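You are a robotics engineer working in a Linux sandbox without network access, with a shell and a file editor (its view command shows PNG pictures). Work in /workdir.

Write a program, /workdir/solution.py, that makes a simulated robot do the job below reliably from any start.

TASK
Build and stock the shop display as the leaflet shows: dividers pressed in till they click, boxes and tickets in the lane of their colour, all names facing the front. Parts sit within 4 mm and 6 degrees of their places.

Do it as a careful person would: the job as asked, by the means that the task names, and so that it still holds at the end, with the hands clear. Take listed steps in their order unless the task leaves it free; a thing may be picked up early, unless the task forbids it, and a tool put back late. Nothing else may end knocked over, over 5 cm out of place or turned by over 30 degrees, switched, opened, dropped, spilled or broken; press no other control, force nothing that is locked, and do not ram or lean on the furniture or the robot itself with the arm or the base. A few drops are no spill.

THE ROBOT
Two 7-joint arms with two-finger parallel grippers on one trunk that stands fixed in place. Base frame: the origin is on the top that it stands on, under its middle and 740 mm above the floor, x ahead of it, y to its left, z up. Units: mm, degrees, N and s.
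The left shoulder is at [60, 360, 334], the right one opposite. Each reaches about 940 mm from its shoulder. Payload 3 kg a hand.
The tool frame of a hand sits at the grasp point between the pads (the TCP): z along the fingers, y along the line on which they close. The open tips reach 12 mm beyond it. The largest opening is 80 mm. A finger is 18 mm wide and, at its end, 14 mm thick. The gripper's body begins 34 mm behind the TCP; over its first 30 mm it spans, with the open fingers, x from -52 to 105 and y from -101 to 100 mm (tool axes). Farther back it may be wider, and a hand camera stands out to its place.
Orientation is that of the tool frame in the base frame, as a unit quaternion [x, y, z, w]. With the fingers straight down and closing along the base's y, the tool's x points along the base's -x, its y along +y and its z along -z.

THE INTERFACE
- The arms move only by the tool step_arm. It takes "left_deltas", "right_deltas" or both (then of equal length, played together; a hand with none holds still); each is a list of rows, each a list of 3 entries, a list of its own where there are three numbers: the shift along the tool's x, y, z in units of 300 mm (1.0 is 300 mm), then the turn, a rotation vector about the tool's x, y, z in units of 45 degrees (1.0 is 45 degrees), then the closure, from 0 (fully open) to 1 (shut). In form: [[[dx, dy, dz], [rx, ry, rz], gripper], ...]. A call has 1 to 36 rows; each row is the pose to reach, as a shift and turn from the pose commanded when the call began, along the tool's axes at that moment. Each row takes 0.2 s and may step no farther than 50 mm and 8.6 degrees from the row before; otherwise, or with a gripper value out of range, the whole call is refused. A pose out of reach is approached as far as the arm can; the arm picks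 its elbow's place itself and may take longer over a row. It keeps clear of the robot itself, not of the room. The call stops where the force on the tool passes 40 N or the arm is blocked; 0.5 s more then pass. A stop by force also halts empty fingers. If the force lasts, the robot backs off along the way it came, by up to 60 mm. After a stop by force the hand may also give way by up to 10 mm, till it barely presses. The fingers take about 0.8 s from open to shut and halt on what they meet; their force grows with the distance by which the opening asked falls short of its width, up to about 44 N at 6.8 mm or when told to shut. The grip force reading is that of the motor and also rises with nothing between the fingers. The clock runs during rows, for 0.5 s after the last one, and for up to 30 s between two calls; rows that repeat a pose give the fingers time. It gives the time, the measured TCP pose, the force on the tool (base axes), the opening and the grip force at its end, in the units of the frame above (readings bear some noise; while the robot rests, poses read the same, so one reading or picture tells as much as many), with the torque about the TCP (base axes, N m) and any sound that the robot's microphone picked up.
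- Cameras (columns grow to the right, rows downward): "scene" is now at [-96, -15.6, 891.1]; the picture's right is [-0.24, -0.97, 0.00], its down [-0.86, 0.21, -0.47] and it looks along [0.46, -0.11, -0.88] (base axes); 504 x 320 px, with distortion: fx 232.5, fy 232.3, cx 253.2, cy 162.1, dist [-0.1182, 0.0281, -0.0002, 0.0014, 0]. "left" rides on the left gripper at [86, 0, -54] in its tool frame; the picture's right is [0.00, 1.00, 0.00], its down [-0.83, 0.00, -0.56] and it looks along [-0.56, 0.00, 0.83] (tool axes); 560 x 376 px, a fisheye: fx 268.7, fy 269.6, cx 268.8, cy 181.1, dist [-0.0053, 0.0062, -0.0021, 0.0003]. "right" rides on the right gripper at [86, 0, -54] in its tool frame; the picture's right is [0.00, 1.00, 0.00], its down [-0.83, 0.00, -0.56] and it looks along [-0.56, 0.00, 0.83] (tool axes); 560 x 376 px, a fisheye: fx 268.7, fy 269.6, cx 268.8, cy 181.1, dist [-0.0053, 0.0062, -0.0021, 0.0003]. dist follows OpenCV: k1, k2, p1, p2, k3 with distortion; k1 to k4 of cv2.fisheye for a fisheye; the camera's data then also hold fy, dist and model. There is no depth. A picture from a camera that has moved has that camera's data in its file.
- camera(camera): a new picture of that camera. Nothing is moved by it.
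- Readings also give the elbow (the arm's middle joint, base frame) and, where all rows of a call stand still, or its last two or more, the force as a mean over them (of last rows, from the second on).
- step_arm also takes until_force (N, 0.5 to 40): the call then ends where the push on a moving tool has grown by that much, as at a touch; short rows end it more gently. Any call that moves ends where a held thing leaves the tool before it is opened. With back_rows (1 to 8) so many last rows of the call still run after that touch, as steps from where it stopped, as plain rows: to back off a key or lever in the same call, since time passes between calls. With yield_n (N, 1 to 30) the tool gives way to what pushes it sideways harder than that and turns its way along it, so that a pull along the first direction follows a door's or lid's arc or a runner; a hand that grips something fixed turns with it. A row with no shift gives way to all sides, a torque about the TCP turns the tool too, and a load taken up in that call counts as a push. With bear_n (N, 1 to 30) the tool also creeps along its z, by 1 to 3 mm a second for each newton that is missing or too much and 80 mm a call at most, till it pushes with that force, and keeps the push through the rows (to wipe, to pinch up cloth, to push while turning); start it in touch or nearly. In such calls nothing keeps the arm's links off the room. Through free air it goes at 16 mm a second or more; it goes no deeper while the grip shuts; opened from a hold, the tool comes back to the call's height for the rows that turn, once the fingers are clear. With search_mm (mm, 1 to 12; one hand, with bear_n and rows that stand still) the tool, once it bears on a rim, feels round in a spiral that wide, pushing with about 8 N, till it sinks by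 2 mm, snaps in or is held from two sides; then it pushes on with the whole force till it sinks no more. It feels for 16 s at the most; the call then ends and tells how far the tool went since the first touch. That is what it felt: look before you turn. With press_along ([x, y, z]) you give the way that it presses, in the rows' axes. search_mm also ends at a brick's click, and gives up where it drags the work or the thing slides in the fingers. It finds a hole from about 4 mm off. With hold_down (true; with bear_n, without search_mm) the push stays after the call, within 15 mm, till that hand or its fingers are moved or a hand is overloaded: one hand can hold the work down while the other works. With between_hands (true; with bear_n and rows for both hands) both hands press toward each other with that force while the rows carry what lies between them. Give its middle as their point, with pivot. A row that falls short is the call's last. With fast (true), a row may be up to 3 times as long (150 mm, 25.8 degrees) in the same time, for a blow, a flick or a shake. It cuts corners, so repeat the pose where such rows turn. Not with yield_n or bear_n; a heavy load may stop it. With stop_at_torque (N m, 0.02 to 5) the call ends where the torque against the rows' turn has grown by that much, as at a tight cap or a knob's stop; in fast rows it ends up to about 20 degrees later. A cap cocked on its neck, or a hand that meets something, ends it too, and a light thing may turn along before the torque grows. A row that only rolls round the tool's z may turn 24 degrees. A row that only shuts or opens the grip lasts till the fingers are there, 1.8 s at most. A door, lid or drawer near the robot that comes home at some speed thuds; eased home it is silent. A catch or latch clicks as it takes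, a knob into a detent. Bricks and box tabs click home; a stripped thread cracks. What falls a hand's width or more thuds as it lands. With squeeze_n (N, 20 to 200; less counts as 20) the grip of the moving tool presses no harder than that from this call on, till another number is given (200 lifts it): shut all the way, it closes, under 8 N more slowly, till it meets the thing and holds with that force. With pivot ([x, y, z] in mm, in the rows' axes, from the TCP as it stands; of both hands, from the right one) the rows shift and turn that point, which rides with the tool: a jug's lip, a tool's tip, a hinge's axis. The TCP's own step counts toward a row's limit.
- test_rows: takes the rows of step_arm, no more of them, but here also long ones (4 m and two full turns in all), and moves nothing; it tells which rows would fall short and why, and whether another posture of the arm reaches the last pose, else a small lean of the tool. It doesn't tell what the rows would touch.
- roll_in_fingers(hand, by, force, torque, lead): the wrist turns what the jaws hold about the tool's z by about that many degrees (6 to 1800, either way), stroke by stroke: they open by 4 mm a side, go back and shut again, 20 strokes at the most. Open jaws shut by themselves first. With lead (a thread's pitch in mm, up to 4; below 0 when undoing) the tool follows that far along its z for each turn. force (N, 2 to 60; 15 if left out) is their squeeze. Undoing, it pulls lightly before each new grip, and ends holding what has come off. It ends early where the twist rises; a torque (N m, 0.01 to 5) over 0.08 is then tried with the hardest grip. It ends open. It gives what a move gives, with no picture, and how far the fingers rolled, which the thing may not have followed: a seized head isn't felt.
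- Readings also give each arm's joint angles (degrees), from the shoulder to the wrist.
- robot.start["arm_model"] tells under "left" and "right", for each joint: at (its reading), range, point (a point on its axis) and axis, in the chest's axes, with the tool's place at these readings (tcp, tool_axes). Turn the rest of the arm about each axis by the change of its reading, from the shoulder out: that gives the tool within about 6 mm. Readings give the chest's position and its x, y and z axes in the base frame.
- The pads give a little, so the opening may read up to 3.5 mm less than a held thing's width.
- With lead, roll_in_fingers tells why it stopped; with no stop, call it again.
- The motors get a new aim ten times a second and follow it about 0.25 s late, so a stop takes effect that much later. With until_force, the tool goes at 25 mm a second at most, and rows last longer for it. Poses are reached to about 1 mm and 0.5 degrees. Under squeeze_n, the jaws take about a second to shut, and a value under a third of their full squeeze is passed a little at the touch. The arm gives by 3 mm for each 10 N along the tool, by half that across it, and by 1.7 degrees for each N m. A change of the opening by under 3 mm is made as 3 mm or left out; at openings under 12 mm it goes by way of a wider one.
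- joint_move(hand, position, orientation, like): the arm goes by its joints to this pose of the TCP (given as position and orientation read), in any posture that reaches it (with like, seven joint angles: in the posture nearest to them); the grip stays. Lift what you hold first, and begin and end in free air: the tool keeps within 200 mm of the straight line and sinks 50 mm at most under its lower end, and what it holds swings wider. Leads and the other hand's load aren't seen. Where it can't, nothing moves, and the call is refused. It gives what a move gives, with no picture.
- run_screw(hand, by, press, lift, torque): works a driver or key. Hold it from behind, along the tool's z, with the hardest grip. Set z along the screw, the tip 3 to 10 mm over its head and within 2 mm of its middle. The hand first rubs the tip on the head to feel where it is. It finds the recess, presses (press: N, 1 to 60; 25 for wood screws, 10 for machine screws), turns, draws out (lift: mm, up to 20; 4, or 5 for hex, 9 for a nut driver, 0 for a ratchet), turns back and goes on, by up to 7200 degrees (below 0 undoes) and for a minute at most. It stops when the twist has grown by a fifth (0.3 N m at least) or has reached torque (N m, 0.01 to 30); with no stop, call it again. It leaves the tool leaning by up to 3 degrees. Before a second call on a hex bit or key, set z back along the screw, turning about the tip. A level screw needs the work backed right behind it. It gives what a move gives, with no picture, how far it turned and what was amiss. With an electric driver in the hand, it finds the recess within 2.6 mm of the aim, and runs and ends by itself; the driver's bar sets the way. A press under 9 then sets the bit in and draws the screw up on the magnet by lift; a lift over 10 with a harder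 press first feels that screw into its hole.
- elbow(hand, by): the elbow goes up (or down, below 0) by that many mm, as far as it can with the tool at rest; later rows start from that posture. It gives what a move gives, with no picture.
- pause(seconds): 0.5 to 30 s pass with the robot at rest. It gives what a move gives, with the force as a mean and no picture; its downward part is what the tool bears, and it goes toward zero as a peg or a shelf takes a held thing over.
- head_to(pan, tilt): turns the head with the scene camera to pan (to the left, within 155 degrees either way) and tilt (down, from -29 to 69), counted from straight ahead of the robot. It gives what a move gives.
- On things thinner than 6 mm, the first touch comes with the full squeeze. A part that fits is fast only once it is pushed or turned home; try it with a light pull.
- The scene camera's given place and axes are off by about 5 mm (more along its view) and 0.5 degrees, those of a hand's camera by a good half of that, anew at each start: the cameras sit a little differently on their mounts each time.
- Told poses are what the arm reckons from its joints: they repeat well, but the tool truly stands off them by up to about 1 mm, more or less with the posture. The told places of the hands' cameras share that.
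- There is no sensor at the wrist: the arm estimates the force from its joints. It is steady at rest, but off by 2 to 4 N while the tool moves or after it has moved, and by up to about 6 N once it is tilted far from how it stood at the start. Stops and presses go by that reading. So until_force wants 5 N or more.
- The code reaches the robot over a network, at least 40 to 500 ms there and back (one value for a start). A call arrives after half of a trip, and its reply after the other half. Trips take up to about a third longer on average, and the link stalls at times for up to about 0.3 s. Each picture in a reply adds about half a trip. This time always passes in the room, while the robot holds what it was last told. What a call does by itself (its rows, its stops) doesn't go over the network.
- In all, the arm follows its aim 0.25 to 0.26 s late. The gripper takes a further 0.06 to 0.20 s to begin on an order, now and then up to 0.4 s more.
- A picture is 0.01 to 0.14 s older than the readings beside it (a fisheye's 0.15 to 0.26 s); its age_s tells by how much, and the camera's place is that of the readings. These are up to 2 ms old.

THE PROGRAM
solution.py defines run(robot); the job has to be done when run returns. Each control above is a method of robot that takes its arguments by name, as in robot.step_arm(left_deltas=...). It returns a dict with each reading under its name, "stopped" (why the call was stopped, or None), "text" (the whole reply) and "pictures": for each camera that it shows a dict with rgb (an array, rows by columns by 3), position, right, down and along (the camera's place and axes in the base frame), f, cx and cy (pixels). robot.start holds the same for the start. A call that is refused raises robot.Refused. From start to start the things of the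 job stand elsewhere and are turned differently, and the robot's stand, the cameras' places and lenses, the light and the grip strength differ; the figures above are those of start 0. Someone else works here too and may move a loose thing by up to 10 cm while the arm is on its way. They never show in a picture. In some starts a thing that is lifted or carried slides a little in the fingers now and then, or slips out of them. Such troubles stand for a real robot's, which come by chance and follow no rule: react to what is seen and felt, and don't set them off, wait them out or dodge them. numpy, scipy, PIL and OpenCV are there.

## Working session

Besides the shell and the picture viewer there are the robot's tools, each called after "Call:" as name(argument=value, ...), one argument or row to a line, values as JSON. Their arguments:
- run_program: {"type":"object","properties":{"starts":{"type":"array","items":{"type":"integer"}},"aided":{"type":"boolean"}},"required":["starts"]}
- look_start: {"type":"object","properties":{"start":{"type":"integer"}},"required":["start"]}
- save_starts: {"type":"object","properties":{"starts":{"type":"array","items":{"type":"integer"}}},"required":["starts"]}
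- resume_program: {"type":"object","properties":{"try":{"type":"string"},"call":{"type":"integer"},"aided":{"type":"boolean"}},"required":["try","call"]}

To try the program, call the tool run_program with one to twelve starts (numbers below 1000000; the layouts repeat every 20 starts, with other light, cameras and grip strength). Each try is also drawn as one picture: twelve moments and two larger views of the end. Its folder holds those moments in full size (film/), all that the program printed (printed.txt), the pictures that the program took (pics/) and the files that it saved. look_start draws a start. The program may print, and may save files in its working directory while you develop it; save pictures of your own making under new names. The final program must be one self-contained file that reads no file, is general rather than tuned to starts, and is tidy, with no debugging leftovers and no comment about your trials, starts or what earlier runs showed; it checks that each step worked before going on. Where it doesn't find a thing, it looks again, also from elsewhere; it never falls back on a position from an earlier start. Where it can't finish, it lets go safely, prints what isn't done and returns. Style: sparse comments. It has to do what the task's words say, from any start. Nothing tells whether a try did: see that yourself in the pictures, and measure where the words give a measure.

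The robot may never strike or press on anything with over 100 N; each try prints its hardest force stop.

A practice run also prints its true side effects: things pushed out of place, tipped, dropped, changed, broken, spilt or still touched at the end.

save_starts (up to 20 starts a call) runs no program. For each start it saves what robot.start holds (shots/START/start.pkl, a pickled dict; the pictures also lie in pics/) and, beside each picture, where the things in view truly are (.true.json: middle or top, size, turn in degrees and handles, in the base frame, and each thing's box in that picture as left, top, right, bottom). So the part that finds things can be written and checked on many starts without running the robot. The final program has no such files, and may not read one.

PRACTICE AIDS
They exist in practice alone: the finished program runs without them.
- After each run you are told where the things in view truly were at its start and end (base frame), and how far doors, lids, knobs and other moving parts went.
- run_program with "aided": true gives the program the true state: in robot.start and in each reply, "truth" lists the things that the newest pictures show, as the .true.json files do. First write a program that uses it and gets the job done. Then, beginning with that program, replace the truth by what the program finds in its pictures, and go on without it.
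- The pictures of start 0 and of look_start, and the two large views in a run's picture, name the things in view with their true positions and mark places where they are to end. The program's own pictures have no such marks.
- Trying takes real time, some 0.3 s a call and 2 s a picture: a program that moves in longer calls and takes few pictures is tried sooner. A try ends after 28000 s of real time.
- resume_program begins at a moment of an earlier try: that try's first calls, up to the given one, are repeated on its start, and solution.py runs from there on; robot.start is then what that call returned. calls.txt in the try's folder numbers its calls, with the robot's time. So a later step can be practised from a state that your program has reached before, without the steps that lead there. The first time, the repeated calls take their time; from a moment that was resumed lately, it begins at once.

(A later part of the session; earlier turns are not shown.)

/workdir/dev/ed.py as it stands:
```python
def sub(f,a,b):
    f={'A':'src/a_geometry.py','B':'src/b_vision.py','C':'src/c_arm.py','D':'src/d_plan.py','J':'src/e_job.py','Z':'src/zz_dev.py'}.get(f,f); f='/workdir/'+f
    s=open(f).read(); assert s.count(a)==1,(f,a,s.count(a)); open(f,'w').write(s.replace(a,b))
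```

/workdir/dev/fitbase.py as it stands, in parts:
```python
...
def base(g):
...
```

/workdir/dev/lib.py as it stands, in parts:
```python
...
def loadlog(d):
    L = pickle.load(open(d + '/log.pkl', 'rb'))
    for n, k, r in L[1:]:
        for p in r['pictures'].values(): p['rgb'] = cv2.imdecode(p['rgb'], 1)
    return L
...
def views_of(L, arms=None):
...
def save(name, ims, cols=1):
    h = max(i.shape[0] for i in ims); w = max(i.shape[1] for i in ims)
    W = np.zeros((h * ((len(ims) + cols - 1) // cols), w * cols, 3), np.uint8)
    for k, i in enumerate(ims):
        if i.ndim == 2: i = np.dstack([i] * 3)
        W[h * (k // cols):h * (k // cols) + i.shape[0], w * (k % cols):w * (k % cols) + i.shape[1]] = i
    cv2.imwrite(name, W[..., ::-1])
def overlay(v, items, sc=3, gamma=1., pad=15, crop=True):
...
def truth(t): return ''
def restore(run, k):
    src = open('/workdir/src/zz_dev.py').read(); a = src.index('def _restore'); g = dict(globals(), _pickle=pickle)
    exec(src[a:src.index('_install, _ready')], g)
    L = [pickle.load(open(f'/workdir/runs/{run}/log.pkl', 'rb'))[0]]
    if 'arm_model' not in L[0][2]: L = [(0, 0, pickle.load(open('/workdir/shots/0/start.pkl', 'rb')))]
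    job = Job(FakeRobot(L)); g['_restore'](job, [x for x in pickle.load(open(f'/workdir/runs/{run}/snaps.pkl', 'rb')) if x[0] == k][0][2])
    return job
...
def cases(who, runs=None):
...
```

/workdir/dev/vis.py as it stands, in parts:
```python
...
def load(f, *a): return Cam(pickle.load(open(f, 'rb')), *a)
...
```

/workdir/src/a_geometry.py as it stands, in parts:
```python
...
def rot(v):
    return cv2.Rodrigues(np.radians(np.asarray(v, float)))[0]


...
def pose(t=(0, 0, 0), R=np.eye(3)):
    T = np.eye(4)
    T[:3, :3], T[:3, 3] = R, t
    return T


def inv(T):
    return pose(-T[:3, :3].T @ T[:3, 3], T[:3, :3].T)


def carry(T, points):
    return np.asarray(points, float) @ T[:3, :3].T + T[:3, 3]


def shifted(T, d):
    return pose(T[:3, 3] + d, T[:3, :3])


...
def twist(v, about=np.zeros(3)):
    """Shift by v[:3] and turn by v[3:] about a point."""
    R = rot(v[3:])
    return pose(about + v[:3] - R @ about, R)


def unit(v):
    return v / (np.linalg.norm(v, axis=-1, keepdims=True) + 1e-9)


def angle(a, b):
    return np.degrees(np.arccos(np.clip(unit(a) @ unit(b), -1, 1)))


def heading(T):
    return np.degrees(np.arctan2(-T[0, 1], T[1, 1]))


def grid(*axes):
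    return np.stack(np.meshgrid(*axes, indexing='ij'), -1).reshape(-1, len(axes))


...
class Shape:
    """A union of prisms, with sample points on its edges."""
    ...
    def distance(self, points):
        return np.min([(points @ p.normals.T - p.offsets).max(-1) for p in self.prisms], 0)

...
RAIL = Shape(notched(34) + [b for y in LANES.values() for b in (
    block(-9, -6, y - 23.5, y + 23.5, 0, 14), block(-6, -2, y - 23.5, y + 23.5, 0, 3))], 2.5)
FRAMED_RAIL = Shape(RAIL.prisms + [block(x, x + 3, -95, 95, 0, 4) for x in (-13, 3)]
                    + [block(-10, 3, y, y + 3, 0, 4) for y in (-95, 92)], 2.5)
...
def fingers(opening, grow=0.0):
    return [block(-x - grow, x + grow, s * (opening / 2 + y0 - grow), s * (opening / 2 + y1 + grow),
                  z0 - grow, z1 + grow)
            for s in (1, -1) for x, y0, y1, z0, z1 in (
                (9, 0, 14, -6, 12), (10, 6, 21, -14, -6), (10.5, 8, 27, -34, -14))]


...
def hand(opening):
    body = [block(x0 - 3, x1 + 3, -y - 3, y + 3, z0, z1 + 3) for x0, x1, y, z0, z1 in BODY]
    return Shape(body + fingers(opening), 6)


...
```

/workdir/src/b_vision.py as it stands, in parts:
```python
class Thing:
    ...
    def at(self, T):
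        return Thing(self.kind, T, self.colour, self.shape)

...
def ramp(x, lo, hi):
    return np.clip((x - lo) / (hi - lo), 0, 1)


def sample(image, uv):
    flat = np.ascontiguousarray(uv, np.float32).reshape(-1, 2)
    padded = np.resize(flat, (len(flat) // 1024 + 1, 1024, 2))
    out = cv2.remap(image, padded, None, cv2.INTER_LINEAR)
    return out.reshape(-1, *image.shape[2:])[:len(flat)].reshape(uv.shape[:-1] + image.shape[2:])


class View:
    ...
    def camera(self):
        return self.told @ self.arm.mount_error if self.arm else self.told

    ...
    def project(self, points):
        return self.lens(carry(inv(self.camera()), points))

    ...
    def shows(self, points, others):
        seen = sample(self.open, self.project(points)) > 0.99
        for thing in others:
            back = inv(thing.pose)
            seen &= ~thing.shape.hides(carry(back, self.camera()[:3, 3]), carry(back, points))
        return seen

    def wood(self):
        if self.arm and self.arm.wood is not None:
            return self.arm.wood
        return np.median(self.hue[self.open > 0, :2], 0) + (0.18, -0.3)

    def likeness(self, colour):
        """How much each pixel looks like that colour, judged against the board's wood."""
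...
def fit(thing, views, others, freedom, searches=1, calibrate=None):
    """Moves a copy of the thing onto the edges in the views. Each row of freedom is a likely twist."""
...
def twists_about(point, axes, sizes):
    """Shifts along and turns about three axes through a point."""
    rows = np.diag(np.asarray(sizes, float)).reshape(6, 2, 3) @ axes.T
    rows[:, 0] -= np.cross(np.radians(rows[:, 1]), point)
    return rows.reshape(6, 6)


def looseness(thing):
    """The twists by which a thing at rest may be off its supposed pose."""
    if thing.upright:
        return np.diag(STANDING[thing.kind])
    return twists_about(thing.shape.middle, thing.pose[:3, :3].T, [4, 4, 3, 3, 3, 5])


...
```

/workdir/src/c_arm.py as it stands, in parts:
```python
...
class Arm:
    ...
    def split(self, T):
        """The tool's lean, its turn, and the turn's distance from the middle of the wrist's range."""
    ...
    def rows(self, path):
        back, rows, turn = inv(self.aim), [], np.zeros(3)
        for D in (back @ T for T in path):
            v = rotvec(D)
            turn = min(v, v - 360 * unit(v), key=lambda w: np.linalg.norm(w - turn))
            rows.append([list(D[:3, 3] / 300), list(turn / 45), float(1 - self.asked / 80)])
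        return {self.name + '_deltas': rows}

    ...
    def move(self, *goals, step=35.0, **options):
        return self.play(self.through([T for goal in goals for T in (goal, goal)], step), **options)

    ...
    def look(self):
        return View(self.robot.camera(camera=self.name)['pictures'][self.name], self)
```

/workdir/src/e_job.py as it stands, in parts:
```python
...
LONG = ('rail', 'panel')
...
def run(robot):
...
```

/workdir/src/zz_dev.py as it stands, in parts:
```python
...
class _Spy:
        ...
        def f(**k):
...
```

```bash
cd /workdir && cat > /tmp/hold.py <<'E'
import sys; sys.path.insert(0,'/workdir/dev')
from lib import *
out=[]
for c in cases('check_hold'):
    if c.truth is None: continue
    v=c.get()[0]; held=c.thing; hold=c.hold; tool=v.arm.tool
    pads=hold[:3,1]; across=unit(np.cross(pads,held.pose[2,:3]))
    ax=np.c_[across,pads,np.cross(across,pads)]
    tight=twists_about(hold[:3,3],ax,[0.4,0.3,0.6,0.3,0.4,0.3])
    sliding=twists_about(hold[:3,3],ax,[1.5 if held.kind in LONG else 0.4,0.3,1.5,0.3,2,0.3])
    st=fit(held,[v],c.others,tight,0)
    slips=[twist(np.r_[0,0,sink,0,turn,0]) for sink in (0,6) for turn in (0,-7,7,-14,14)]
    fs=[fit(held.at(tool@s@inv(hold)),[v],c.others,sliding) for s in slips]
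    tr=np.array(c.truth['centre'])
    b=max(fs,key=lambda t:t.evidence)
    out.append((c.run,c.call,held.kind,held.middle-tr,st.quality,st.evidence,fs[0].middle-tr,fs[0].quality,fs[0].evidence,b.middle-tr,b.quality,b.evidence,c.truth['tilt'],angle(b.pose[:3,2],Z),angle(held.pose[:3,2],Z)))
pickle.dump(out,open('/tmp/hold.pkl','wb'))
E
time python /tmp/hold.py; python - <<'E'
import pickle,numpy as np
np.set_printoptions(precision=1,suppress=True)
out=pickle.load(open('/tmp/hold.pkl','rb'))
for k in ('divider','rail','box','panel','ticket'):
    R=[r for r in out if r[2]==k]
    good=[r for r in R if np.linalg.norm(r[3])<2 and abs(r[12]-r[14])<3]
    print(k,len(R),len(good),'good: steady q',np.percentile([r[4] for r in good],[0,10,50]).round(2).tolist(),'gain',np.percentile([r[11]/max(r[5],1) for r in good],[50,90,100]).round(2).tolist())
    for r in R:
        if not any(r is g for g in good): print('  ',r[0][-2:],r[1],r[3],f'q{r[4]:.2f} e{r[5]:.0f} |',r[6],f'q{r[7]:.2f} e{r[8]:.0f} |',r[9],f'q{r[10]:.2f} e{r[11]:.0f} tilt {r[12]} fit {r[13]:.0f} held {r[14]:.0f}')
E
```

```text
divider 36 33 good: steady q [0.24, 0.73, 0.86] gain [1.0, 1.15, 32.7]
   t1 71 [-0.1 -0.1  2.1] q0.65 e18 | [-0.5  0.3  2.3] q0.59 e16 | [-2.5  0.3  4.7] q0.67 e18 tilt 0 fit 7 held 0
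   29 66 [-0.5  0.   2.6] q0.44 e7 | [-0.6 -1.   2.5] q0.87 e38 | [-0.6 -1.   2.5] q0.87 e38 tilt 0 fit 0 held 0
   29 81 [-0.5 -0.5  1.9] q0.21 e-13 | [-0.7 -1.7  1.8] q0.89 e36 | [-0.7 -1.7  1.8] q0.89 e36 tilt 0 fit 0 held 0
rail 27 15 good: steady q [0.64, 0.7, 0.8] gain [1.05, 1.16, 1.86]
   t1 159 [ 0.   0.7 -3.3] q0.71 e64 | [ 0.3  0.9 -4. ] q0.71 e65 | [ 0.3  0.9 -4. ] q0.71 e65 tilt 0 fit 0 held 0
   t1 164 [ 0.1  0.7 -3.5] q0.77 e76 | [-0.  -0.5 -2.9] q0.75 e77 | [-0.1  2.2 -1.4] q0.82 e80 tilt 1 fit 2 held 0
   t7 166 [ 0.2 -0.  -2.7] q0.61 e38 | [ 0.6  0.6 -2.5] q0.69 e46 | [ 0.5  0.5 -4.9] q0.70 e47 tilt 0 fit 3 held 0
   t7 179 [ 0.2 -0.1 -3. ] q0.74 e55 | [-0.2 -0.3 -2.1] q0.74 e54 | [-0.2 -0.6 -4.1] q0.76 e56 tilt 0 fit 3 held 0
   24 170 [-0.4  0.3  2.3] q0.82 e81 | [-0.6  0.5 -1.1] q0.87 e89 | [-0.6  0.4 -0.9] q0.87 e89 tilt 2 fit 2 held 0
   31 161 [ 1.5  1.3 -0.7] q0.69 e21 | [ 2.2  2.4 -0.6] q0.77 e30 | [ -2.8  -0.7 -10.9] q0.65 e35 tilt 1 fit 6 held 1
   31 166 [2.9 3.2 1.1] q0.68 e28 | [2.8 2.8 1.2] q0.68 e32 | [-0.   1.2 -5.4] q0.84 e44 tilt 4 fit 7 held 0
   31 171 [3.6 2.9 1.6] q0.63 e19 | [3.2 2.9 1.7] q0.64 e20 | [-0.5  0.7 -4.3] q0.82 e43 tilt 5 fit 6 held 0
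   31 176 [ 1.6  1.  -2.8] q0.82 e30 | [ 1.2  0.5 -2.5] q0.85 e32 | [ 0.6  0.3 -7.1] q0.80 e34 tilt 1 fit 6 held 0
   31 181 [2.2 1.9 0.1] q0.79 e32 | [ 1.6  1.4 -1.8] q0.77 e41 | [ -0.2   0.3 -10.2] q0.75 e48 tilt 5 fit 11 held 0
   31 186 [ 1.8  0.6 -0.9] q0.81 e32 | [ 0.7  0.4 -3.1] q0.85 e41 | [ 0.5  0.3 -5.7] q0.89 e44 tilt 4 fit 6 held 0
   31 194 [ 1.3  1.  -2.4] q0.86 e43 | [ 1.5  0.5 -1.7] q0.86 e42 | [ 1.   0.5 -5.9] q0.84 e45 tilt 1 fit 4 held 1
box 60 49 good: steady q [0.57, 0.66, 0.77] gain [1.05, 1.49, 2.13]
   t7 237 [ 0.1  3.6 -2.7] q0.59 e18 | [-0.2  4.  -3.7] q0.72 e30 | [-0.2  3.9 -3.9] q0.72 e31 tilt 3 fit 2 held 0
   t7 242 [-0.3  5.  -3.1] q0.56 e15 | [-0.6  5.5 -4.1] q0.62 e21 | [-0.2  2.6 -1.9] q0.83 e40 tilt 5 fit 5 held 0
   t7 247 [-1.   4.4 -2.9] q0.64 e19 | [-0.7  1.9 -1.5] q0.72 e29 | [-0.7  1.9 -1.5] q0.74 e31 tilt 5 fit 5 held 0
   t7 252 [-0.3  4.4 -1.9] q0.73 e26 | [-0.4  3.4 -1.6] q0.73 e31 | [-0.4  3.4 -1.6] q0.73 e31 tilt 3 fit 2 held 0
   24 227 [-1.5 -0.2  1.8] q0.74 e45 | [-1.4 -0.5  2.1] q0.73 e44 | [-1.4 -0.5  2.1] q0.73 e44 tilt 0 fit 0 held 0
   31 253 [-0.5  2.5 -2. ] q0.71 e30 | [-0.7  2.6 -2.4] q0.71 e31 | [-0.7  2.6 -2.5] q0.71 e32 tilt 6 fit 1 held 0
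   31 258 [-1.1  3.9 -2.4] q0.78 e37 | [-1.5  3.1 -2.6] q0.82 e43 | [-1.5  3.1 -2.6] q0.82 e43 tilt 8 fit 1 held 0
   31 263 [-1.3  3.7 -3. ] q0.70 e26 | [-1.7  2.6 -2.4] q0.70 e25 | [-1.3  0.3 -0. ] q0.75 e33 tilt 9 fit 9 held 0
   31 268 [-1.5  3.2 -2.1] q0.74 e27 | [-1.3  2.3 -2.1] q0.78 e30 | [-0.9  0.1  0.1] q0.76 e32 tilt 8 fit 9 held 0
   31 273 [-0.8  4.1 -2.7] q0.61 e20 | [-0.8  2.6 -2.9] q0.73 e27 | [-0.5  1.4 -1.8] q0.82 e32 tilt 10 fit 6 held 0
   31 280 [-1.6 -0.6 -2.5] q0.62 e21 | [-0.2 -0.5 -1.6] q0.80 e37 | [-0.  -0.6 -0.5] q0.89 e47 tilt 7 fit 4 held 0
panel 8 7 good: steady q [0.34, 0.59, 0.88] gain [1.04, 16.97, 40.26]
   29 322 [-0.8 -0.9  3.6] q0.88 e35 | [-0.6 -0.9  3.3] q0.90 e38 | [-0.6 -0.9  3.3] q0.90 e38 tilt 0 fit 0 held 0
ticket 31 24 good: steady q [0.21, 0.51, 0.78] gain [1.15, 14.21, 45.6]
   23 321 [ 0.2 -0.5  2. ] q0.69 e38 | [ 0.9 -0.8  0.3] q0.94 e54 | [ 1.9 -0.6 -0.3] q0.94 e55 tilt 0 fit 1 held 0
   26 302 [-4.9 -0.7 -0.4] q0.62 e26 | [-5.1 -0.7 -0.6] q0.59 e24 | [-3.8 -0.9  5. ] q0.72 e33 tilt 25 fit 9 held 4
   26 308 [-3.5  0.3  5.4] q0.75 e36 | [-1.5 -0.   4.7] q0.48 e21 | [-2.5  0.5 -5.1] q0.75 e46 tilt 24 fit 2 held 4
   29 337 [ 2.7  0.5 -0.5] q0.64 e18 | [0.9 1.  1.5] q0.74 e39 | [-5.   0.3  2.4] q0.80 e45 tilt 2 fit 19 held 0
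   29 378 [-1.9 -0.3  0.9] q0.83 e35 | [-1.8 -0.5  1.2] q0.83 e36 | [-1.9 -0.5  1.1] q0.83 e38 tilt 1 fit 1 held 0
   31 427 [-2.2 -0.3  3. ] q0.69 e17 | [-2.9  0.1  3.5] q0.59 e29 | [-5.1 -0.5 -4.7] q0.71 e43 tilt 9 fit 10 held 4
   31 434 [-2.5 -0.5  3.3] q0.76 e22 | [-3.  -0.6  3.6] q0.49 e21 | [-6.8 -0.6  7.5] q0.78 e42 tilt 8 fit 9 held 4
real	0m51.209s
user	1m0.952s
sys	0m0.154s
```

```bash
cd /workdir && cat > /tmp/q.py <<'E'
import sys; sys.path.insert(0,'/workdir/dev')
from lib import *
import collections
for who in ('pick','confirm','is_gone'):
    S=collections.defaultdict(list)
    for c in cases(who):
        if c.truth is None: continue
        if who=='is_gone' and c.thing.kind=='box' and c.call%3: continue
        vs=c.get(); f=fit(c.thing,vs,c.others,looseness(c.thing)/2)
        err=np.linalg.norm(c.thing.middle-c.truth['centre'])
        if f.seen<30 and who=='is_gone': continue
        S[c.thing.kind].append((f.quality,f.inside,f.seen,err,c.run,c.call,np.linalg.norm(f.middle-c.truth['centre'])))
    for k,R in S.items():
        g=[r for r in R if r[3]<4]
        print(who,k,len(g),'q',np.percentile([r[0] for r in g],[0,10,50]).round(2),'inside',np.percentile([r[1] for r in g],[0,10,50]).round(2),'err',np.percentile([r[6] for r in g],[50,90,100]).round(1),'| wrong:',[(round(float(r[0]),2),round(r[3])) for r in R if r[3]>=4][:12])
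        for r in g:
            if r[0]<0.45: print('      ',r[4],r[5],np.array(r[:4]))
E
time python /tmp/q.py
```

```text
pick divider 36 q [0.73 0.85 0.91] inside [0.97 0.99 1.  ] err [1.  1.8 2.6] | wrong: []
pick panel 17 q [0.82 0.85 0.9 ] inside [0.79 0.81 0.9 ] err [1.4 2.5 3. ] | wrong: [(0.3, 5)]
pick rail 19 q [0.28 0.39 0.68] inside [0.19 0.41 0.56] err [1.6 4.8 5.5] | wrong: [(0.87, 5)]
       024_start24 147 [  0.41   0.54 199.31   1.5 ]
       024_start31 138 [  0.28   0.19 394.16   1.53]
       024_start31 215 [  0.31   0.47 187.57   1.33]
pick box 56 q [0.8  0.85 0.95] inside [0.74 0.91 0.99] err [0.8 1.2 1.7] | wrong: []
pick ticket 20 q [0.66 0.66 0.93] inside [0.8  0.95 1.  ] err [0.8 1.7 2.4] | wrong: []
confirm divider 36 q [0.54 0.72 0.89] inside [0.9  0.97 1.  ] err [1.1 1.6 3.5] | wrong: []
confirm rail 8 q [0.49 0.62 0.77] inside [0.34 0.38 0.42] err [1.  2.1 2.7] | wrong: []
confirm box 51 q [0.49 0.58 0.77] inside [0.81 0.86 0.97] err [1.1 1.7 2.9] | wrong: []
confirm panel 6 q [0.78 0.81 0.88] inside [0.61 0.77 0.97] err [1.  1.6 1.9] | wrong: []
confirm ticket 10 q [0.33 0.47 0.61] inside [0.94 0.96 1.  ] err [1.4 2.7 2.8] | wrong: [(0.68, 31), (0.38, 31), (0.72, 31), (0.56, 31), (0.56, 32)]
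       024_start24 295 [ 0.33  1.   68.    1.24]
is_gone divider 27 q [0.71 0.74 0.79] inside [0.8  0.87 0.91] err [1.2 1.7 2.2] | wrong: []
is_gone rail 47 q [0.35 0.61 0.78] inside [0.25 0.53 0.69] err [1.5 2.7 4.3] | wrong: []
       024_start31 57 [  0.35   0.25 140.47   0.82]
is_gone panel 16 q [0.55 0.61 0.78] inside [0.64 0.68 0.75] err [2.1 3.  3.4] | wrong: [(0.66, 7), (0.68, 7), (0.6, 5)]
is_gone box 31 q [0.4 0.8 0.9] inside [0.32 0.59 0.8 ] err [0.9 1.5 2.5] | wrong: [(0.33, 13)]
       024_start26 138 [ 0.4   0.32 46.49  0.89]
is_gone ticket 41 q [0.53 0.72 0.9 ] inside [0.68 0.83 0.98] err [1.  2.2 3.4] | wrong: [(0.53, 34), (0.76, 34), (0.57, 34)]
real	0m24.145s
user	0m37.687s
sys	0m0.331s
```

```bash
cd /workdir && cat > /tmp/r.py <<'E'
import sys; sys.path.insert(0,'/workdir/dev')
from lib import *
ims=[]
for c in cases('pick'):
    if (c.run[-2:],c.call) in (('31',138),('24',147),('31',215)):
        v=c.get()[0]; f=fit(c.thing,[v],c.others,looseness(c.thing)/2)
        print(c.run,c.call,c.thing.shape is FRAMED_RAIL,f.middle-c.truth['centre'],c.truth['yaw'],heading(f.pose))
        ims+= [overlay(v,[(f.shape,f.pose)],1,0.7,crop=False), (255*v.likeness('rail')[::-1,::-1]).astype(np.uint8)]
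save('/tmp/r.png',ims,2)
E
python /tmp/r.py
```

```text
024_start24 147 False [-4.48  1.21 -1.69] -96.0 -5.717143958988096
024_start31 138 True [ 0.1  -0.49 -0.61] -173.0 -83.09279608960836
024_start31 215 False [ 0.    0.35 -1.19] -173.0 -83.05438094928945
```

View /tmp/r.png

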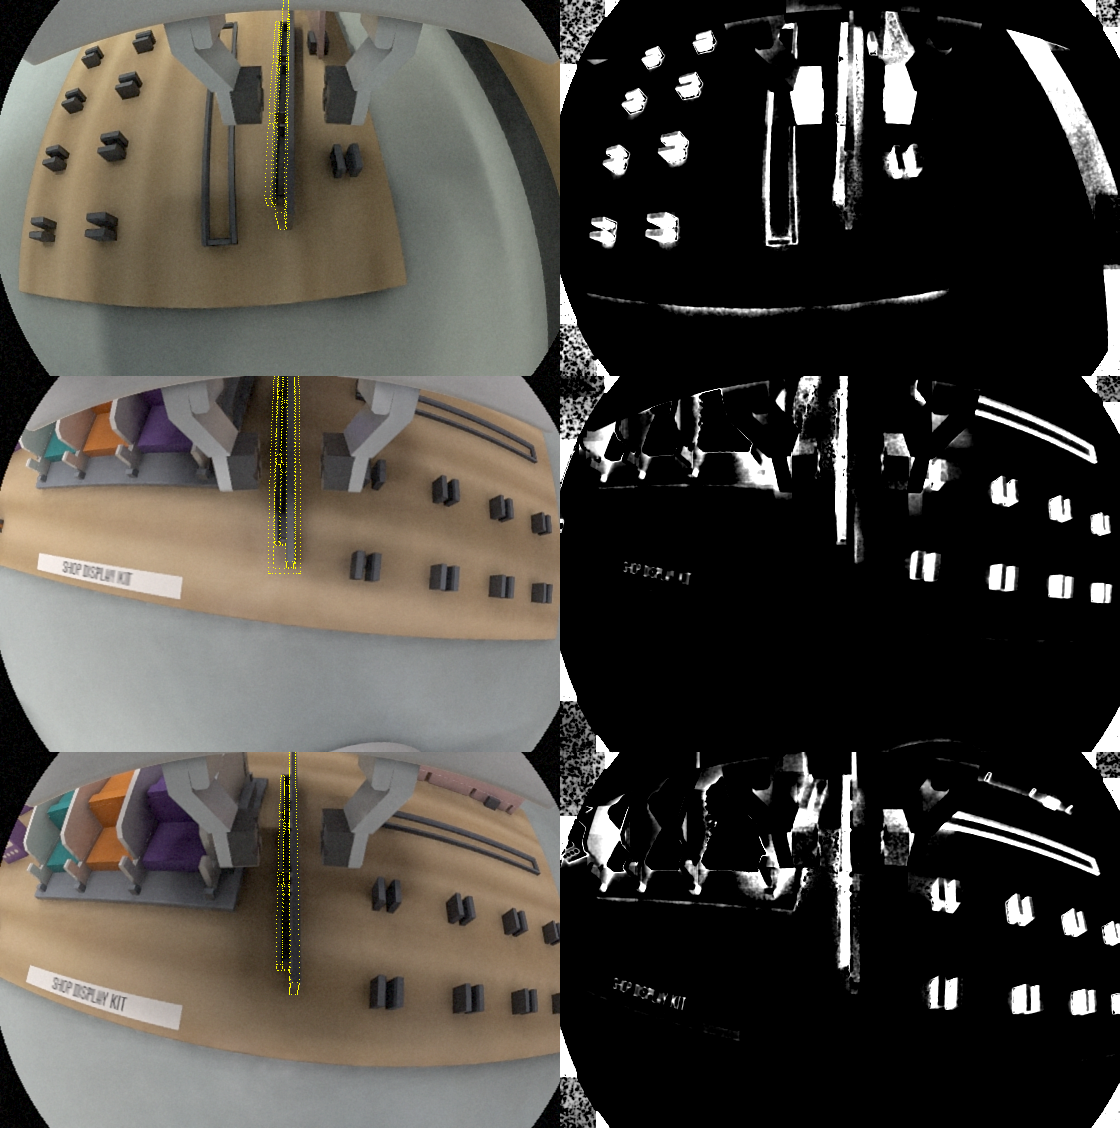

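```bash
cd /workdir && cat > /tmp/r.py <<'E'
import sys; sys.path.insert(0,'/workdir/dev')
from lib import *
for who in ('pick','confirm'):
  for c in cases(who):
    if c.thing.kind!='rail' or c.truth is None: continue
    v=c.get()[0]
    R=rot(Z*(c.truth['yaw']+90)); T=pose(np.array(c.truth['centre'])-R@RAIL.middle,R)
    f=fit(Thing('rail',T),[v],c.others,np.array([.3,.3,.3,.1,.1,.1]),0)
    p=carry(f.pose,grid([0],np.arange(-80,80,3),[34])); p=p[v.shows(p,c.others)]
    w=carry(f.pose,grid([-22,18],np.arange(-80,80,3),[0])); w=w[v.shows(w,c.others+[f])]
    h=np.median(sample(v.hue,v.project(p)),0); hw=np.median(sample(v.hue,v.project(w)),0)
    around = cv2.morphologyEx(v.hue[...,2], cv2.MORPH_CLOSE, np.ones((35, 35), np.uint8))
    b=[o for o in c.others if o.kind=='base'][0].pose
    t=carry(b,grid(np.arange(-260,-190,10),np.arange(-400,100,10),[-9])); t=np.r_[t,carry(b,grid(np.arange(-200,200,10),np.arange(-520,-470,10),[-9]))]; t=t[v.shows(t,c.others)]
    ht=np.median(sample(v.hue,v.project(t)),0) if len(t) else np.zeros(3)
    print(who,c.run[-2:],c.call,'rail',h[:2]-v.wood(),round(float(h[2]),2),'dark',round(float(np.median(sample(around,v.project(p)))-h[2]),2),'near',hw[:2]-v.wood(),round(float(hw[2]),2),'table',ht[:2]-v.wood(),round(float(ht[2]),2), 'med',round(float(np.median(v.hue[...,2][v.likeness('wood')*v.open>.5])),2))
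E
python /tmp/r.py
```

```text
pick t0 161 rail [-0.21  0.4 ] 3.57 dark 0.43 near [-0.    0.01] 3.87 table [-0.23  0.3 ] 4.81 med 4.44
pick t1 139 rail [-0.2   0.37] 4.02 dark 0.22 near [0.   0.06] 4.29 table [-0.24  0.31] 4.79 med 4.63
pick t1 153 rail [-0.23  0.39] 3.39 dark 0.52 near [ 0.04 -0.01] 3.7 table [-0.24  0.3 ] 5.01 med 4.07
pick t7 144 rail [-0.2   0.35] 3.82 dark 0.13 near [-0.    0.03] 4.18 table [-0.19  0.3 ] 4.42 med 4.14
pick t7 160 rail [-0.22  0.38] 3.76 dark 0.92 near [-0.02  0.04] 4.65 table [-0.25  0.31] 4.94 med 3.93
pick t7 173 rail [-0.24  0.39] 3.57 dark 0.79 near [-0.03  0.03] 4.38 table [-0.26  0.31] 5.05 med 4.02
pick 23 116 rail [-0.19  0.35] 3.69 dark 0.22 near [ 0.01 -0.  ] 3.9 table [-0.16  0.27] 4.58 med 4.04
pick 23 141 rail [-0.2   0.36] 3.48 dark 0.27 near [ 0.02 -0.02] 3.64 table [-0.17  0.28] 4.47 med 3.88
pick 23 156 rail [-0.19  0.33] 3.57 dark 0.17 near [ 0.04 -0.04] 3.6 table [-0.23  0.26] 4.49 med 4.27
pick 24 147 rail [-0.17  0.36] 3.85 dark 0.56 near [ 0.02 -0.01] 4.25 table [-0.24  0.3 ] 5.09 med 4.16
pick 24 149 rail [-0.16  0.37] 3.46 dark 0.86 near [ 0.02 -0.  ] 3.94 table [-0.24  0.3 ] 5.0 med 4.09
pick 24 151 rail [-0.17  0.35] 3.71 dark 0.65 near [ 0.02 -0.01] 4.04 table [-0.24  0.3 ] 5.01 med 4.08
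pick 24 164 rail [-0.2   0.35] 3.55 dark 0.79 near [0.   0.01] 4.06 table [-0.24  0.3 ] 5.05 med 4.15
pick 26 124 rail [-0.23  0.34] 3.34 dark 0.51 near [ 0.01 -0.  ] 3.85 table [-0.27  0.28] 4.81 med 4.17
pick 29 182 rail [-0.19  0.35] 4.01 dark 0.21 near [ 0.03 -0.01] 4.22 table [-0.24  0.27] 5.12 med 4.21
pick 31 138 rail [-0.18  0.35] 3.39 dark 0.1 near [ 0.03 -0.  ] 3.79 table [-0.24  0.27] 4.94 med 4.6
pick 31 153 rail [-0.19  0.33] 3.45 dark 0.09 near [ 0.03 -0.  ] 3.78 table [-0.24  0.27] 4.94 med 4.64
pick 31 155 rail [-0.19  0.34] 3.39 dark 0.35 near [ 0.02 -0.02] 3.87 table [-0.24  0.27] 4.91 med 4.58
pick 31 215 rail [-0.18  0.33] 3.31 dark 0.33 near [ 0.04 -0.07] 3.76 table [-0.23  0.26] 4.99 med 4.37
pick 36 123 rail [-0.21  0.37] 4.12 dark 0.36 near [-0.    0.01] 4.21 table [-0.24  0.29] 5.13 med 4.43
confirm t0 173 rail [-0.25  0.4 ] 3.84 dark 0.27 near [-0.01  0.02] 4.52 table [-0.25  0.3 ] 5.03 med 4.72
confirm t1 200 rail [-0.27  0.42] 3.69 dark 0.29 near [-0.02  0.03] 4.39 table [-0.24  0.3 ] 5.01 med 4.68
confirm t7 185 rail [-0.24  0.4 ] 3.87 dark 0.08 near [-0.03  0.09] 4.47 table [-0.25  0.3 ] 4.88 med 4.61
confirm 23 167 rail [-0.24  0.39] 3.84 dark 0.07 near [-0.04  0.1 ] 4.53 table [-0.27  0.32] 5.0 med 4.62
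confirm 24 175 rail [-0.24  0.4 ] 3.93 dark 0.33 near [-0.02  0.02] 4.81 table [-0.24  0.3 ] 5.21 med 4.74
confirm 26 135 rail [-0.25  0.36] 3.54 dark 0.07 near [-0.03  0.03] 4.07 table [-0.28  0.28] 5.0 med 4.42
confirm 29 193 rail [-0.22  0.35] 3.81 dark 0.21 near [-0.02  0.02] 4.71 table [-0.24  0.27] 5.21 med 4.76
confirm 36 134 rail [-0.24  0.39] 3.9 dark 0.07 near [-0.02  0.03] 4.67 table [-0.24  0.29] 5.23 med 4.81
```

```bash
cd /workdir && python - <<'E'
import sys; sys.path.insert(0,'dev')
from ed import sub
sub('B',"""                    like = ramp(around - light, 0.3, 0.7) * dull
""","""                    grey = ramp(-np.hypot(u + 0.2, v - 0.37), -0.16, -0.09) * ramp(u + v, 0.07, 0.13)
                    like = np.maximum(grey, ramp(around - light, 0.3, 0.7) * dull)
""")
E
python /tmp/q.py 2>&1 | grep -A3 " rail "; cat /tmp/det.py | head -40; cat dev/plansim.py | head -30
```

```text
pick rail 19 q [0.31 0.54 0.79] inside [0.4  0.72 0.87] err [1.4 2.8 4. ] | wrong: [(0.87, 5)]
       024_start31 215 [  0.31   0.73 187.57   1.33]
pick box 56 q [0.8  0.85 0.95] inside [0.74 0.91 0.99] err [0.8 1.2 1.7] | wrong: []
pick ticket 20 q [0.66 0.66 0.93] inside [0.8  0.95 1.  ] err [0.8 1.7 2.4] | wrong: []
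--
confirm rail 8 q [0.66 0.69 0.8 ] inside [0.75 0.85 0.92] err [1.  2.1 2.7] | wrong: []
confirm box 51 q [0.49 0.58 0.77] inside [0.81 0.86 0.97] err [1.1 1.7 2.9] | wrong: []
confirm panel 6 q [0.78 0.81 0.88] inside [0.61 0.77 0.97] err [1.  1.6 1.9] | wrong: []
confirm ticket 10 q [0.33 0.47 0.61] inside [0.94 0.96 1.  ] err [1.4 2.7 2.8] | wrong: [(0.68, 31), (0.38, 31), (0.72, 31), (0.56, 31), (0.56, 32)]
--
is_gone rail 47 q [0.57 0.64 0.79] inside [0.55 0.74 0.88] err [1.5 2.7 4.3] | wrong: []
is_gone panel 16 q [0.55 0.61 0.78] inside [0.64 0.68 0.75] err [2.1 3.  3.4] | wrong: [(0.66, 7), (0.68, 7), (0.6, 5)]
is_gone box 31 q [0.4 0.8 0.9] inside [0.32 0.59 0.8 ] err [0.9 1.5 2.5] | wrong: [(0.33, 13)]
       024_start26 138 [ 0.4   0.32 46.49  0.89]
__import__('sys').path.insert(0,'/workdir/dev')
from lib import *
cals=pickle.load(open('/tmp/cals.pkl','rb'))
for d in SURVEYS:
    L=loadlog(d); arms={n: Arm(FakeRobot(L), n) for n in ('left', 'right')}
    for s,a in arms.items(): a.mount_error,a.wood,B=cals[d,s]
    arms,V=views_of(L,arms); th=truths(L[0][2]); known=[Thing('base',B)]; c=B[:3,3]
    line=d[-7:]+':'
    for kind,col,n in [('panel','panel',1),('divider','divider',4),('rail','rail',1)]+[('box',k,2) for k in LANES]+[('ticket',k,1) for k in LANES]:
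        side='left' if kind in('box','ticket') else 'right'
        lo,hi=(c+(-150,60,0),c+(160,420,0)) if side=='left' else (c+(-150,-430,0),c+(200,60,0))
        kept=detect(kind,col,V[side][3:],known,lo,hi,n) or detect(kind,col,V[side][3:],known,lo,hi,n,True)
        if len(kept)<n: line+=f' MISSING {kind} {col}'
        known+=kept
    for t in known[1:]:
        m=read_print(t,V['left' if t.kind!='panel' else 'right'][3:],[o for o in known if o is not t]) if t.kind in PATCHES else 0
        k,cc,S,T,tt=min([x for x in th if x[:2]==(t.kind,t.colour)],key=lambda x:np.linalg.norm(carry(x[3],x[2].middle)-t.middle))
        e=np.linalg.norm(t.middle-tt['centre']); a=np.linalg.norm(rotvec(t.pose@inv(T)))
        line+=' %s%.2f/%.1f'%(t.kind[0],t.quality,m)+(' BAD %.0f %.0f'%(e,a) if e>3 or a>6 else '')
    print(line)
import sys,json; sys.path.insert(0,'/workdir/dev')
from lib import *
def show(m):
    T=m.start@m.grip.pose; a=m.arm
    ap=m.grip.pose[:3,2]; tilt=np.degrees(np.arcsin(np.clip(m.grip.pose[2,0],-1,1)))
    s=f"{a.name[0]}{tilt:+.0f}"
    if m.thing.kind=='box' and m.grip.width>30: s+='Y'
    if m.thing.kind=='rail': s+=f"y{m.grip.pose[1,3]:.0f}o{a.split(T)[2]:.0f}"
    if m.thing.kind=='panel' and not m.final: s=f"slide{(m.target-m.start)[1,3]:+.0f}"
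    if m.thing.kind=='ticket' and m.final and m.grip.pose[0,0]>0: s+='far'
    return s
for st in map(int,sys.argv[1:]):
  tr={}
  S=pickle.load(open(f'/workdir/shots/{st}/start.pkl','rb'))
  for c in ('scene','left','right'):
    for t in json.load(open(f'/workdir/shots/{st}/pics/000_{c}.true.json'))['things']: tr[t['name'],tuple(t['centre'])]=t
  r={'truth':list(tr.values())}
  job=restore('019_start6',0); b=job.bench; B=true_base(r); d=B[:3,3]-b.base.pose[:3,3]
  for t in [b.base]+b.holders+b.fixed[-1:]: t.pose=shifted(t.pose,d)
  job.right.home=shifted(job.right.home,d*(0,1,0))
  pan=[t for t in b.things if t.kind=='panel'][0]; pan.pose=shifted(pan.pose,d)
  b.things=[Thing(k,T,c) for k,c,S,T,t in truths(r) if k!='panel']+[pan]
  if len(b.things)<15: print('few',len(b.things))
  line=f'{st}:'; t0=time.time()
  for k,c,p in STEPS:
    goal=b.base.pose@pose(p); line+=' '+k[0]+':'
    for _ in range(5):
        th=sorted([t for t in b.things if (t.kind,t.colour)==(k,c) and not t.placed],key=lambda t:np.linalg.norm(t.middle-goal[:3,3]))
        pl=next(job.plans(th,goal),None) if th else None
        if not pl:
```

```bash
cd /workdir
cat > /tmp/m.py <<'E'
import sys; sys.path.insert(0,'/workdir/dev')
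from lib import *
ims=[]
for run in ('024_start23','024_start31'):
    job=restore(run,0); L=loadlog('/workdir/runs/'+run)
    arms,V=views_of(L[:75],{a.name:a for a in job.arms})
    xs=np.arange(260,-260,-1.); ys=np.arange(520,-520,-1.)
    P=carry(job.bench.base.pose,grid(xs,ys,[0])); acc=0; W=0
    for v in V['left']+V['right']:
        uv=v.project(P); d=P-v.camera()[:3,3]; w=sample(v.open,uv)*(np.abs(unit(d)[:,2])/np.linalg.norm(d,axis=1)*200)**8
        acc=acc+w[:,None]*sample(v.rgb.astype(np.float32),uv); W=W+w
    im=(acc/(W[:,None]+1e-12)).reshape(len(xs),len(ys),3).astype(np.uint8).copy()
    for x in (150,-150): im[260-x,::3]=(255,255,0)
    for y in (420,-420): im[::3,520-y]=(255,255,0)
    ims.append(im); print(job.bench.base.pose[:3,3],heading(job.bench.base.pose))
save('/tmp/r.png',ims,1)
E
python /tmp/m.py
```

```text
[303.39 -90.46   8.79] 0.08698692519248485
[ 352.49 -140.02    8.7 ] -0.1802029917349642
```

View /tmp/r.png

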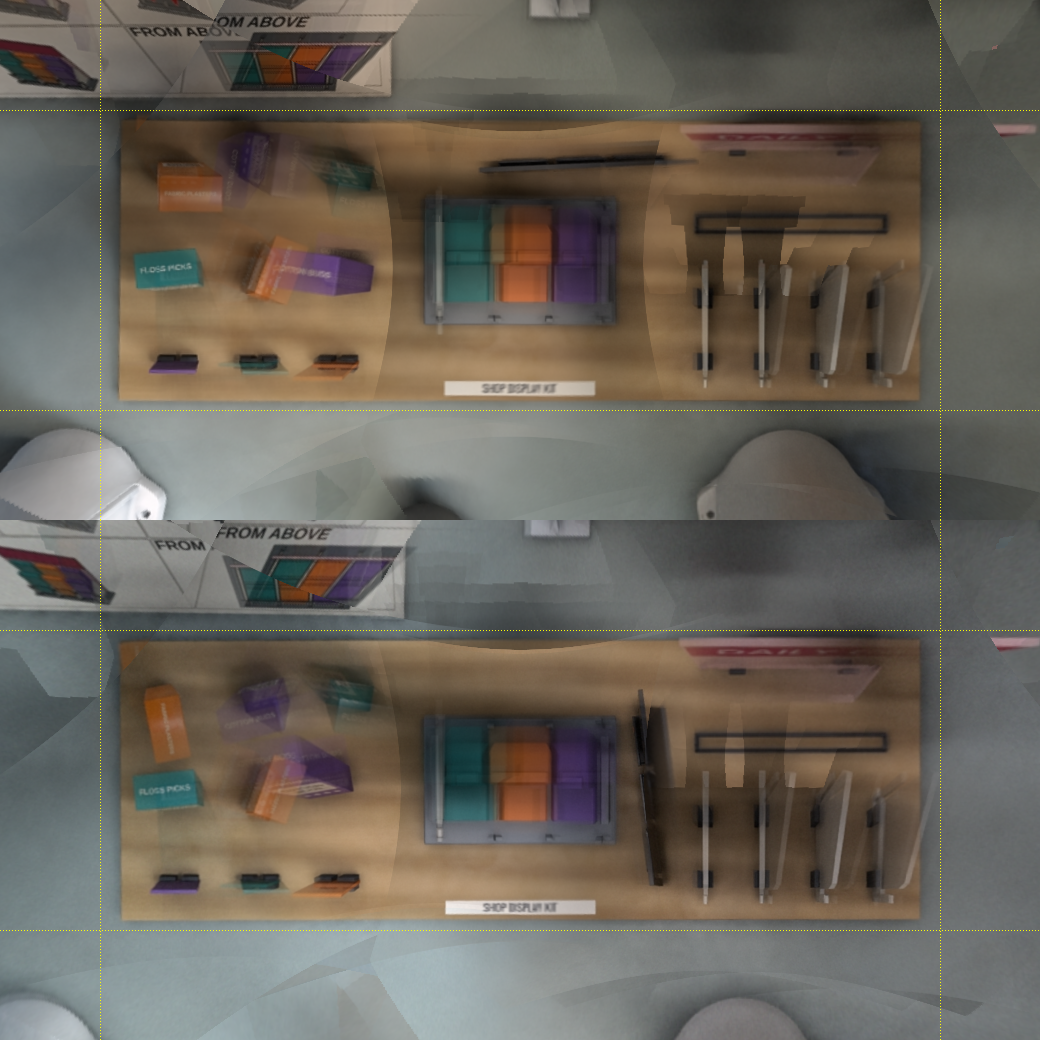

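```bash
cd /workdir
cat > dev/x_hands.py <<'E'

def run(robot):
    L, R = Arm(robot, 'left'), Arm(robot, 'right')
    C = np.array([400., 0, 260])
    def tool(arm, closing, back, lean=45):
        a = unit(np.array([0, -arm.side * np.sin(np.radians(lean)), -np.cos(np.radians(lean))]))
        out = np.array([0, arm.side, -1.0]); out = unit(out - (out @ a) * a)
        x = out if closing == 'x' else X
        return pose(C - back * a, np.c_[x, np.cross(a, x), a])
    def gap(): 
        a, b = hand(round(L.opening)), hand(round(R.opening)); D = inv(L.tool) @ R.tool
        fa = Shape(fingers(L.opening), 2); fb = Shape(fingers(R.opening), 2)
        return round(min(a.distance(carry(D, b.at)).min(), b.distance(carry(inv(D), a.at)).min()), 1), round(fa.distance(carry(D, fb.at)).min(), 1)
    for cl, cr, wl, wr in (('x', 'x', 40, 40), ('x', 'y', 40, 6)):
        L.asked, R.asked = wl, wr
        try:
            L.move(shifted(tool(L, cl, 60), 40 * Z), tool(L, cl, 60)); R.move(shifted(tool(R, cr, 100), 40 * Z), tool(R, cr, 100))
            L.move(tool(L, cl, 21 if cr == 'x' else 0))
            print(cl, cr, L.joints, R.joints, L.split(L.aim)[2], R.split(R.aim)[2])
            for back in (70, 50, 40, 30, 25, 21, 16, 12, 8, 4, 0):
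                t = robot.test_rows(**R.rows([tool(R, cr, back)]))['text']
                R.move(tool(R, cr, back), until_force=8)
                print(back, gap(), R.force, t[:160] if 'short' in t else '')
        except Trouble as t: print('trouble', t, gap())
        R.look()
        R.move(tool(R, cr, 100)); L.move(tool(L, cl, 60))
E
cat src/a_geometry.py src/b_vision.py src/c_arm.py dev/x_hands.py > solution.py
```

```text
(no output)
```

Call:
run_program(
  starts=[0],
)

```text
start 0: the program crashed; ended at 25 s after 23 calls; force stops 0; side effects: none; picture: runs/025_start0/film.png
truly, at the start (base frame, mm): front rail middle [374.0, -271.0, 26.0], turned 94.0 degrees; back panel middle [410.0, -310.0, 85.0], turned -90.0 degrees; teal floss box middle [288.0, 300.0, 45.0], turned -84.0 degrees; teal floss box middle [388.0, 130.0, 45.0], turned -100.0 degrees; teal price ticket middle [203.0, 220.0, 28.0], turned -90.0 degrees; orange plaster box middle [288.0, 215.0, 45.0], turned -20.0 degrees; orange plaster box middle [388.0, 300.0, 45.0], turned -90.0 degrees; orange price ticket middle [203.0, 140.0, 28.0], turned -90.0 degrees; purple cotton bud box middle [288.0, 130.0, 45.0], turned -98.0 degrees; purple cotton bud box middle [388.0, 215.0, 45.0], turned -76.0 degrees; purple price ticket middle [203.0, 300.0, 28.0], turned -90.0 degrees; lane divider middle [233.0, -225.0, 42.0], turned -90.0 degrees; lane divider middle [233.0, -281.0, 42.0], turned -90.0 degrees; lane divider middle [233.0, -337.0, 42.0], turned -90.0 degrees; lane divider middle [233.0, -393.0, 42.0], turned -90.0 degrees; display leaflet middle [564.0, 281.0, 133.0], turned -89.0 degrees
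truly, at the end (base frame, mm): front rail middle [374.0, -271.0, 26.0], turned 94.0 degrees; back panel middle [410.0, -310.0, 85.0], turned -90.0 degrees; teal floss box middle [288.0, 300.0, 45.0], turned -84.0 degrees; teal floss box middle [388.0, 130.0, 45.0], turned -100.0 degrees; teal price ticket middle [203.0, 220.0, 28.0], turned -90.0 degrees; orange plaster box middle [288.0, 215.0, 45.0], turned -20.0 degrees; orange plaster box middle [388.0, 300.0, 45.0], turned -90.0 degrees; orange price ticket middle [203.0, 140.0, 28.0], turned -90.0 degrees; purple cotton bud box middle [288.0, 130.0, 45.0], turned -98.0 degrees; purple cotton bud box middle [388.0, 215.0, 45.0], turned -76.0 degrees; purple price ticket middle [203.0, 300.0, 28.0], turned -90.0 degrees; lane divider middle [233.0, -225.0, 42.0], turned -90.0 degrees; lane divider middle [233.0, -281.0, 42.0], turned -90.0 degrees; lane divider middle [233.0, -337.0, 42.0], turned -90.0 degrees; lane divider middle [233.0, -393.0, 42.0], turned -90.0 degrees; display base middle [303.0, -40.0, 34.0], turned -90.0 degrees
x x [36.4, -12.6, 4.0, 148.4, 73.5, 34.9, -109.7] [33.6, -25.1, -1.9, 152.4, 60.2, 42.9, -101.0] -14.722297203493952 22.15444374668607
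70 (np.float64(42.5), np.float64(47.4)) [ 3.3 -0.1 -0.9] 
50 (np.float64(27.2), np.float64(27.4)) [ 0.1 -0.9 -0.8] 
40 (np.float64(17.9), np.float64(17.9)) [ 2.4 -1.1 -1.6] 
30 (np.float64(8.5), np.float64(8.5)) [ 3.4 -1.8 -1.9] 
25 (np.float64(4.0), np.float64(4.0)) [ 3.2 -0.3 -1.7] 
21 (np.float64(0.3), np.float64(0.3)) [ 2.4 -1.1 -1.7] 
16 (np.float64(-0.2), np.float64(-0.2)) [ 1.2 -5.2  2.1] 
12 (np.float64(-0.6), np.float64(-0.6)) [  0.4 -10.2   6.1] 
trouble the right arm fell short (np.float64(-0.5), np.float64(-0.5))
Traceback (most recent call last):
  File "solution.py", line 716, in run
    R.move(tool(R, cr, 100)); L.move(tool(L, cl, 60))
    ~~~~~~^^^^^^^^^^^^^^^^^^
  File "solution.py", line 675, in move
    return self.play(self.through([T for goal in goals for T in (goal, goal)], step), **options)
           ~~~~~~~~~^^^^^^^^^^^^^^^^^^^^^^^^^^^^^^^^^^^^^^^^^^^^^^^^^^^^^^^^^^^^^^^^^^^^^^^^^^^^
  File "solution.py", line 668, in play
    raise Trouble(f'the {self.name} arm fell short')
<run_path>.Trouble: the right arm fell short
```

```bash
cd /workdir && tail -12 runs/025_start0/calls.txt | cut -c1-300; ls runs/025_start0 runs/025_start0/pics
```

```text
12 17.0 s test_rows
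13 18.1 s step_arm
14 18.3 s test_rows
15 19.3 s step_arm
16 19.5 s test_rows
17 20.6 s step_arm
18 20.8 s test_rows
19 21.8 s step_arm
20 22.0 s test_rows
21 23.2 s step_arm
22 23.4 s camera
23 25.0 s step_arm
runs/025_start0:
calls.txt
film
film.png
pics
printed.txt
solution.py

runs/025_start0/pics:
000_left.json
000_left.png
000_right.json
000_right.png
000_scene.json
000_scene.png
025_right.json
025_right.png
```

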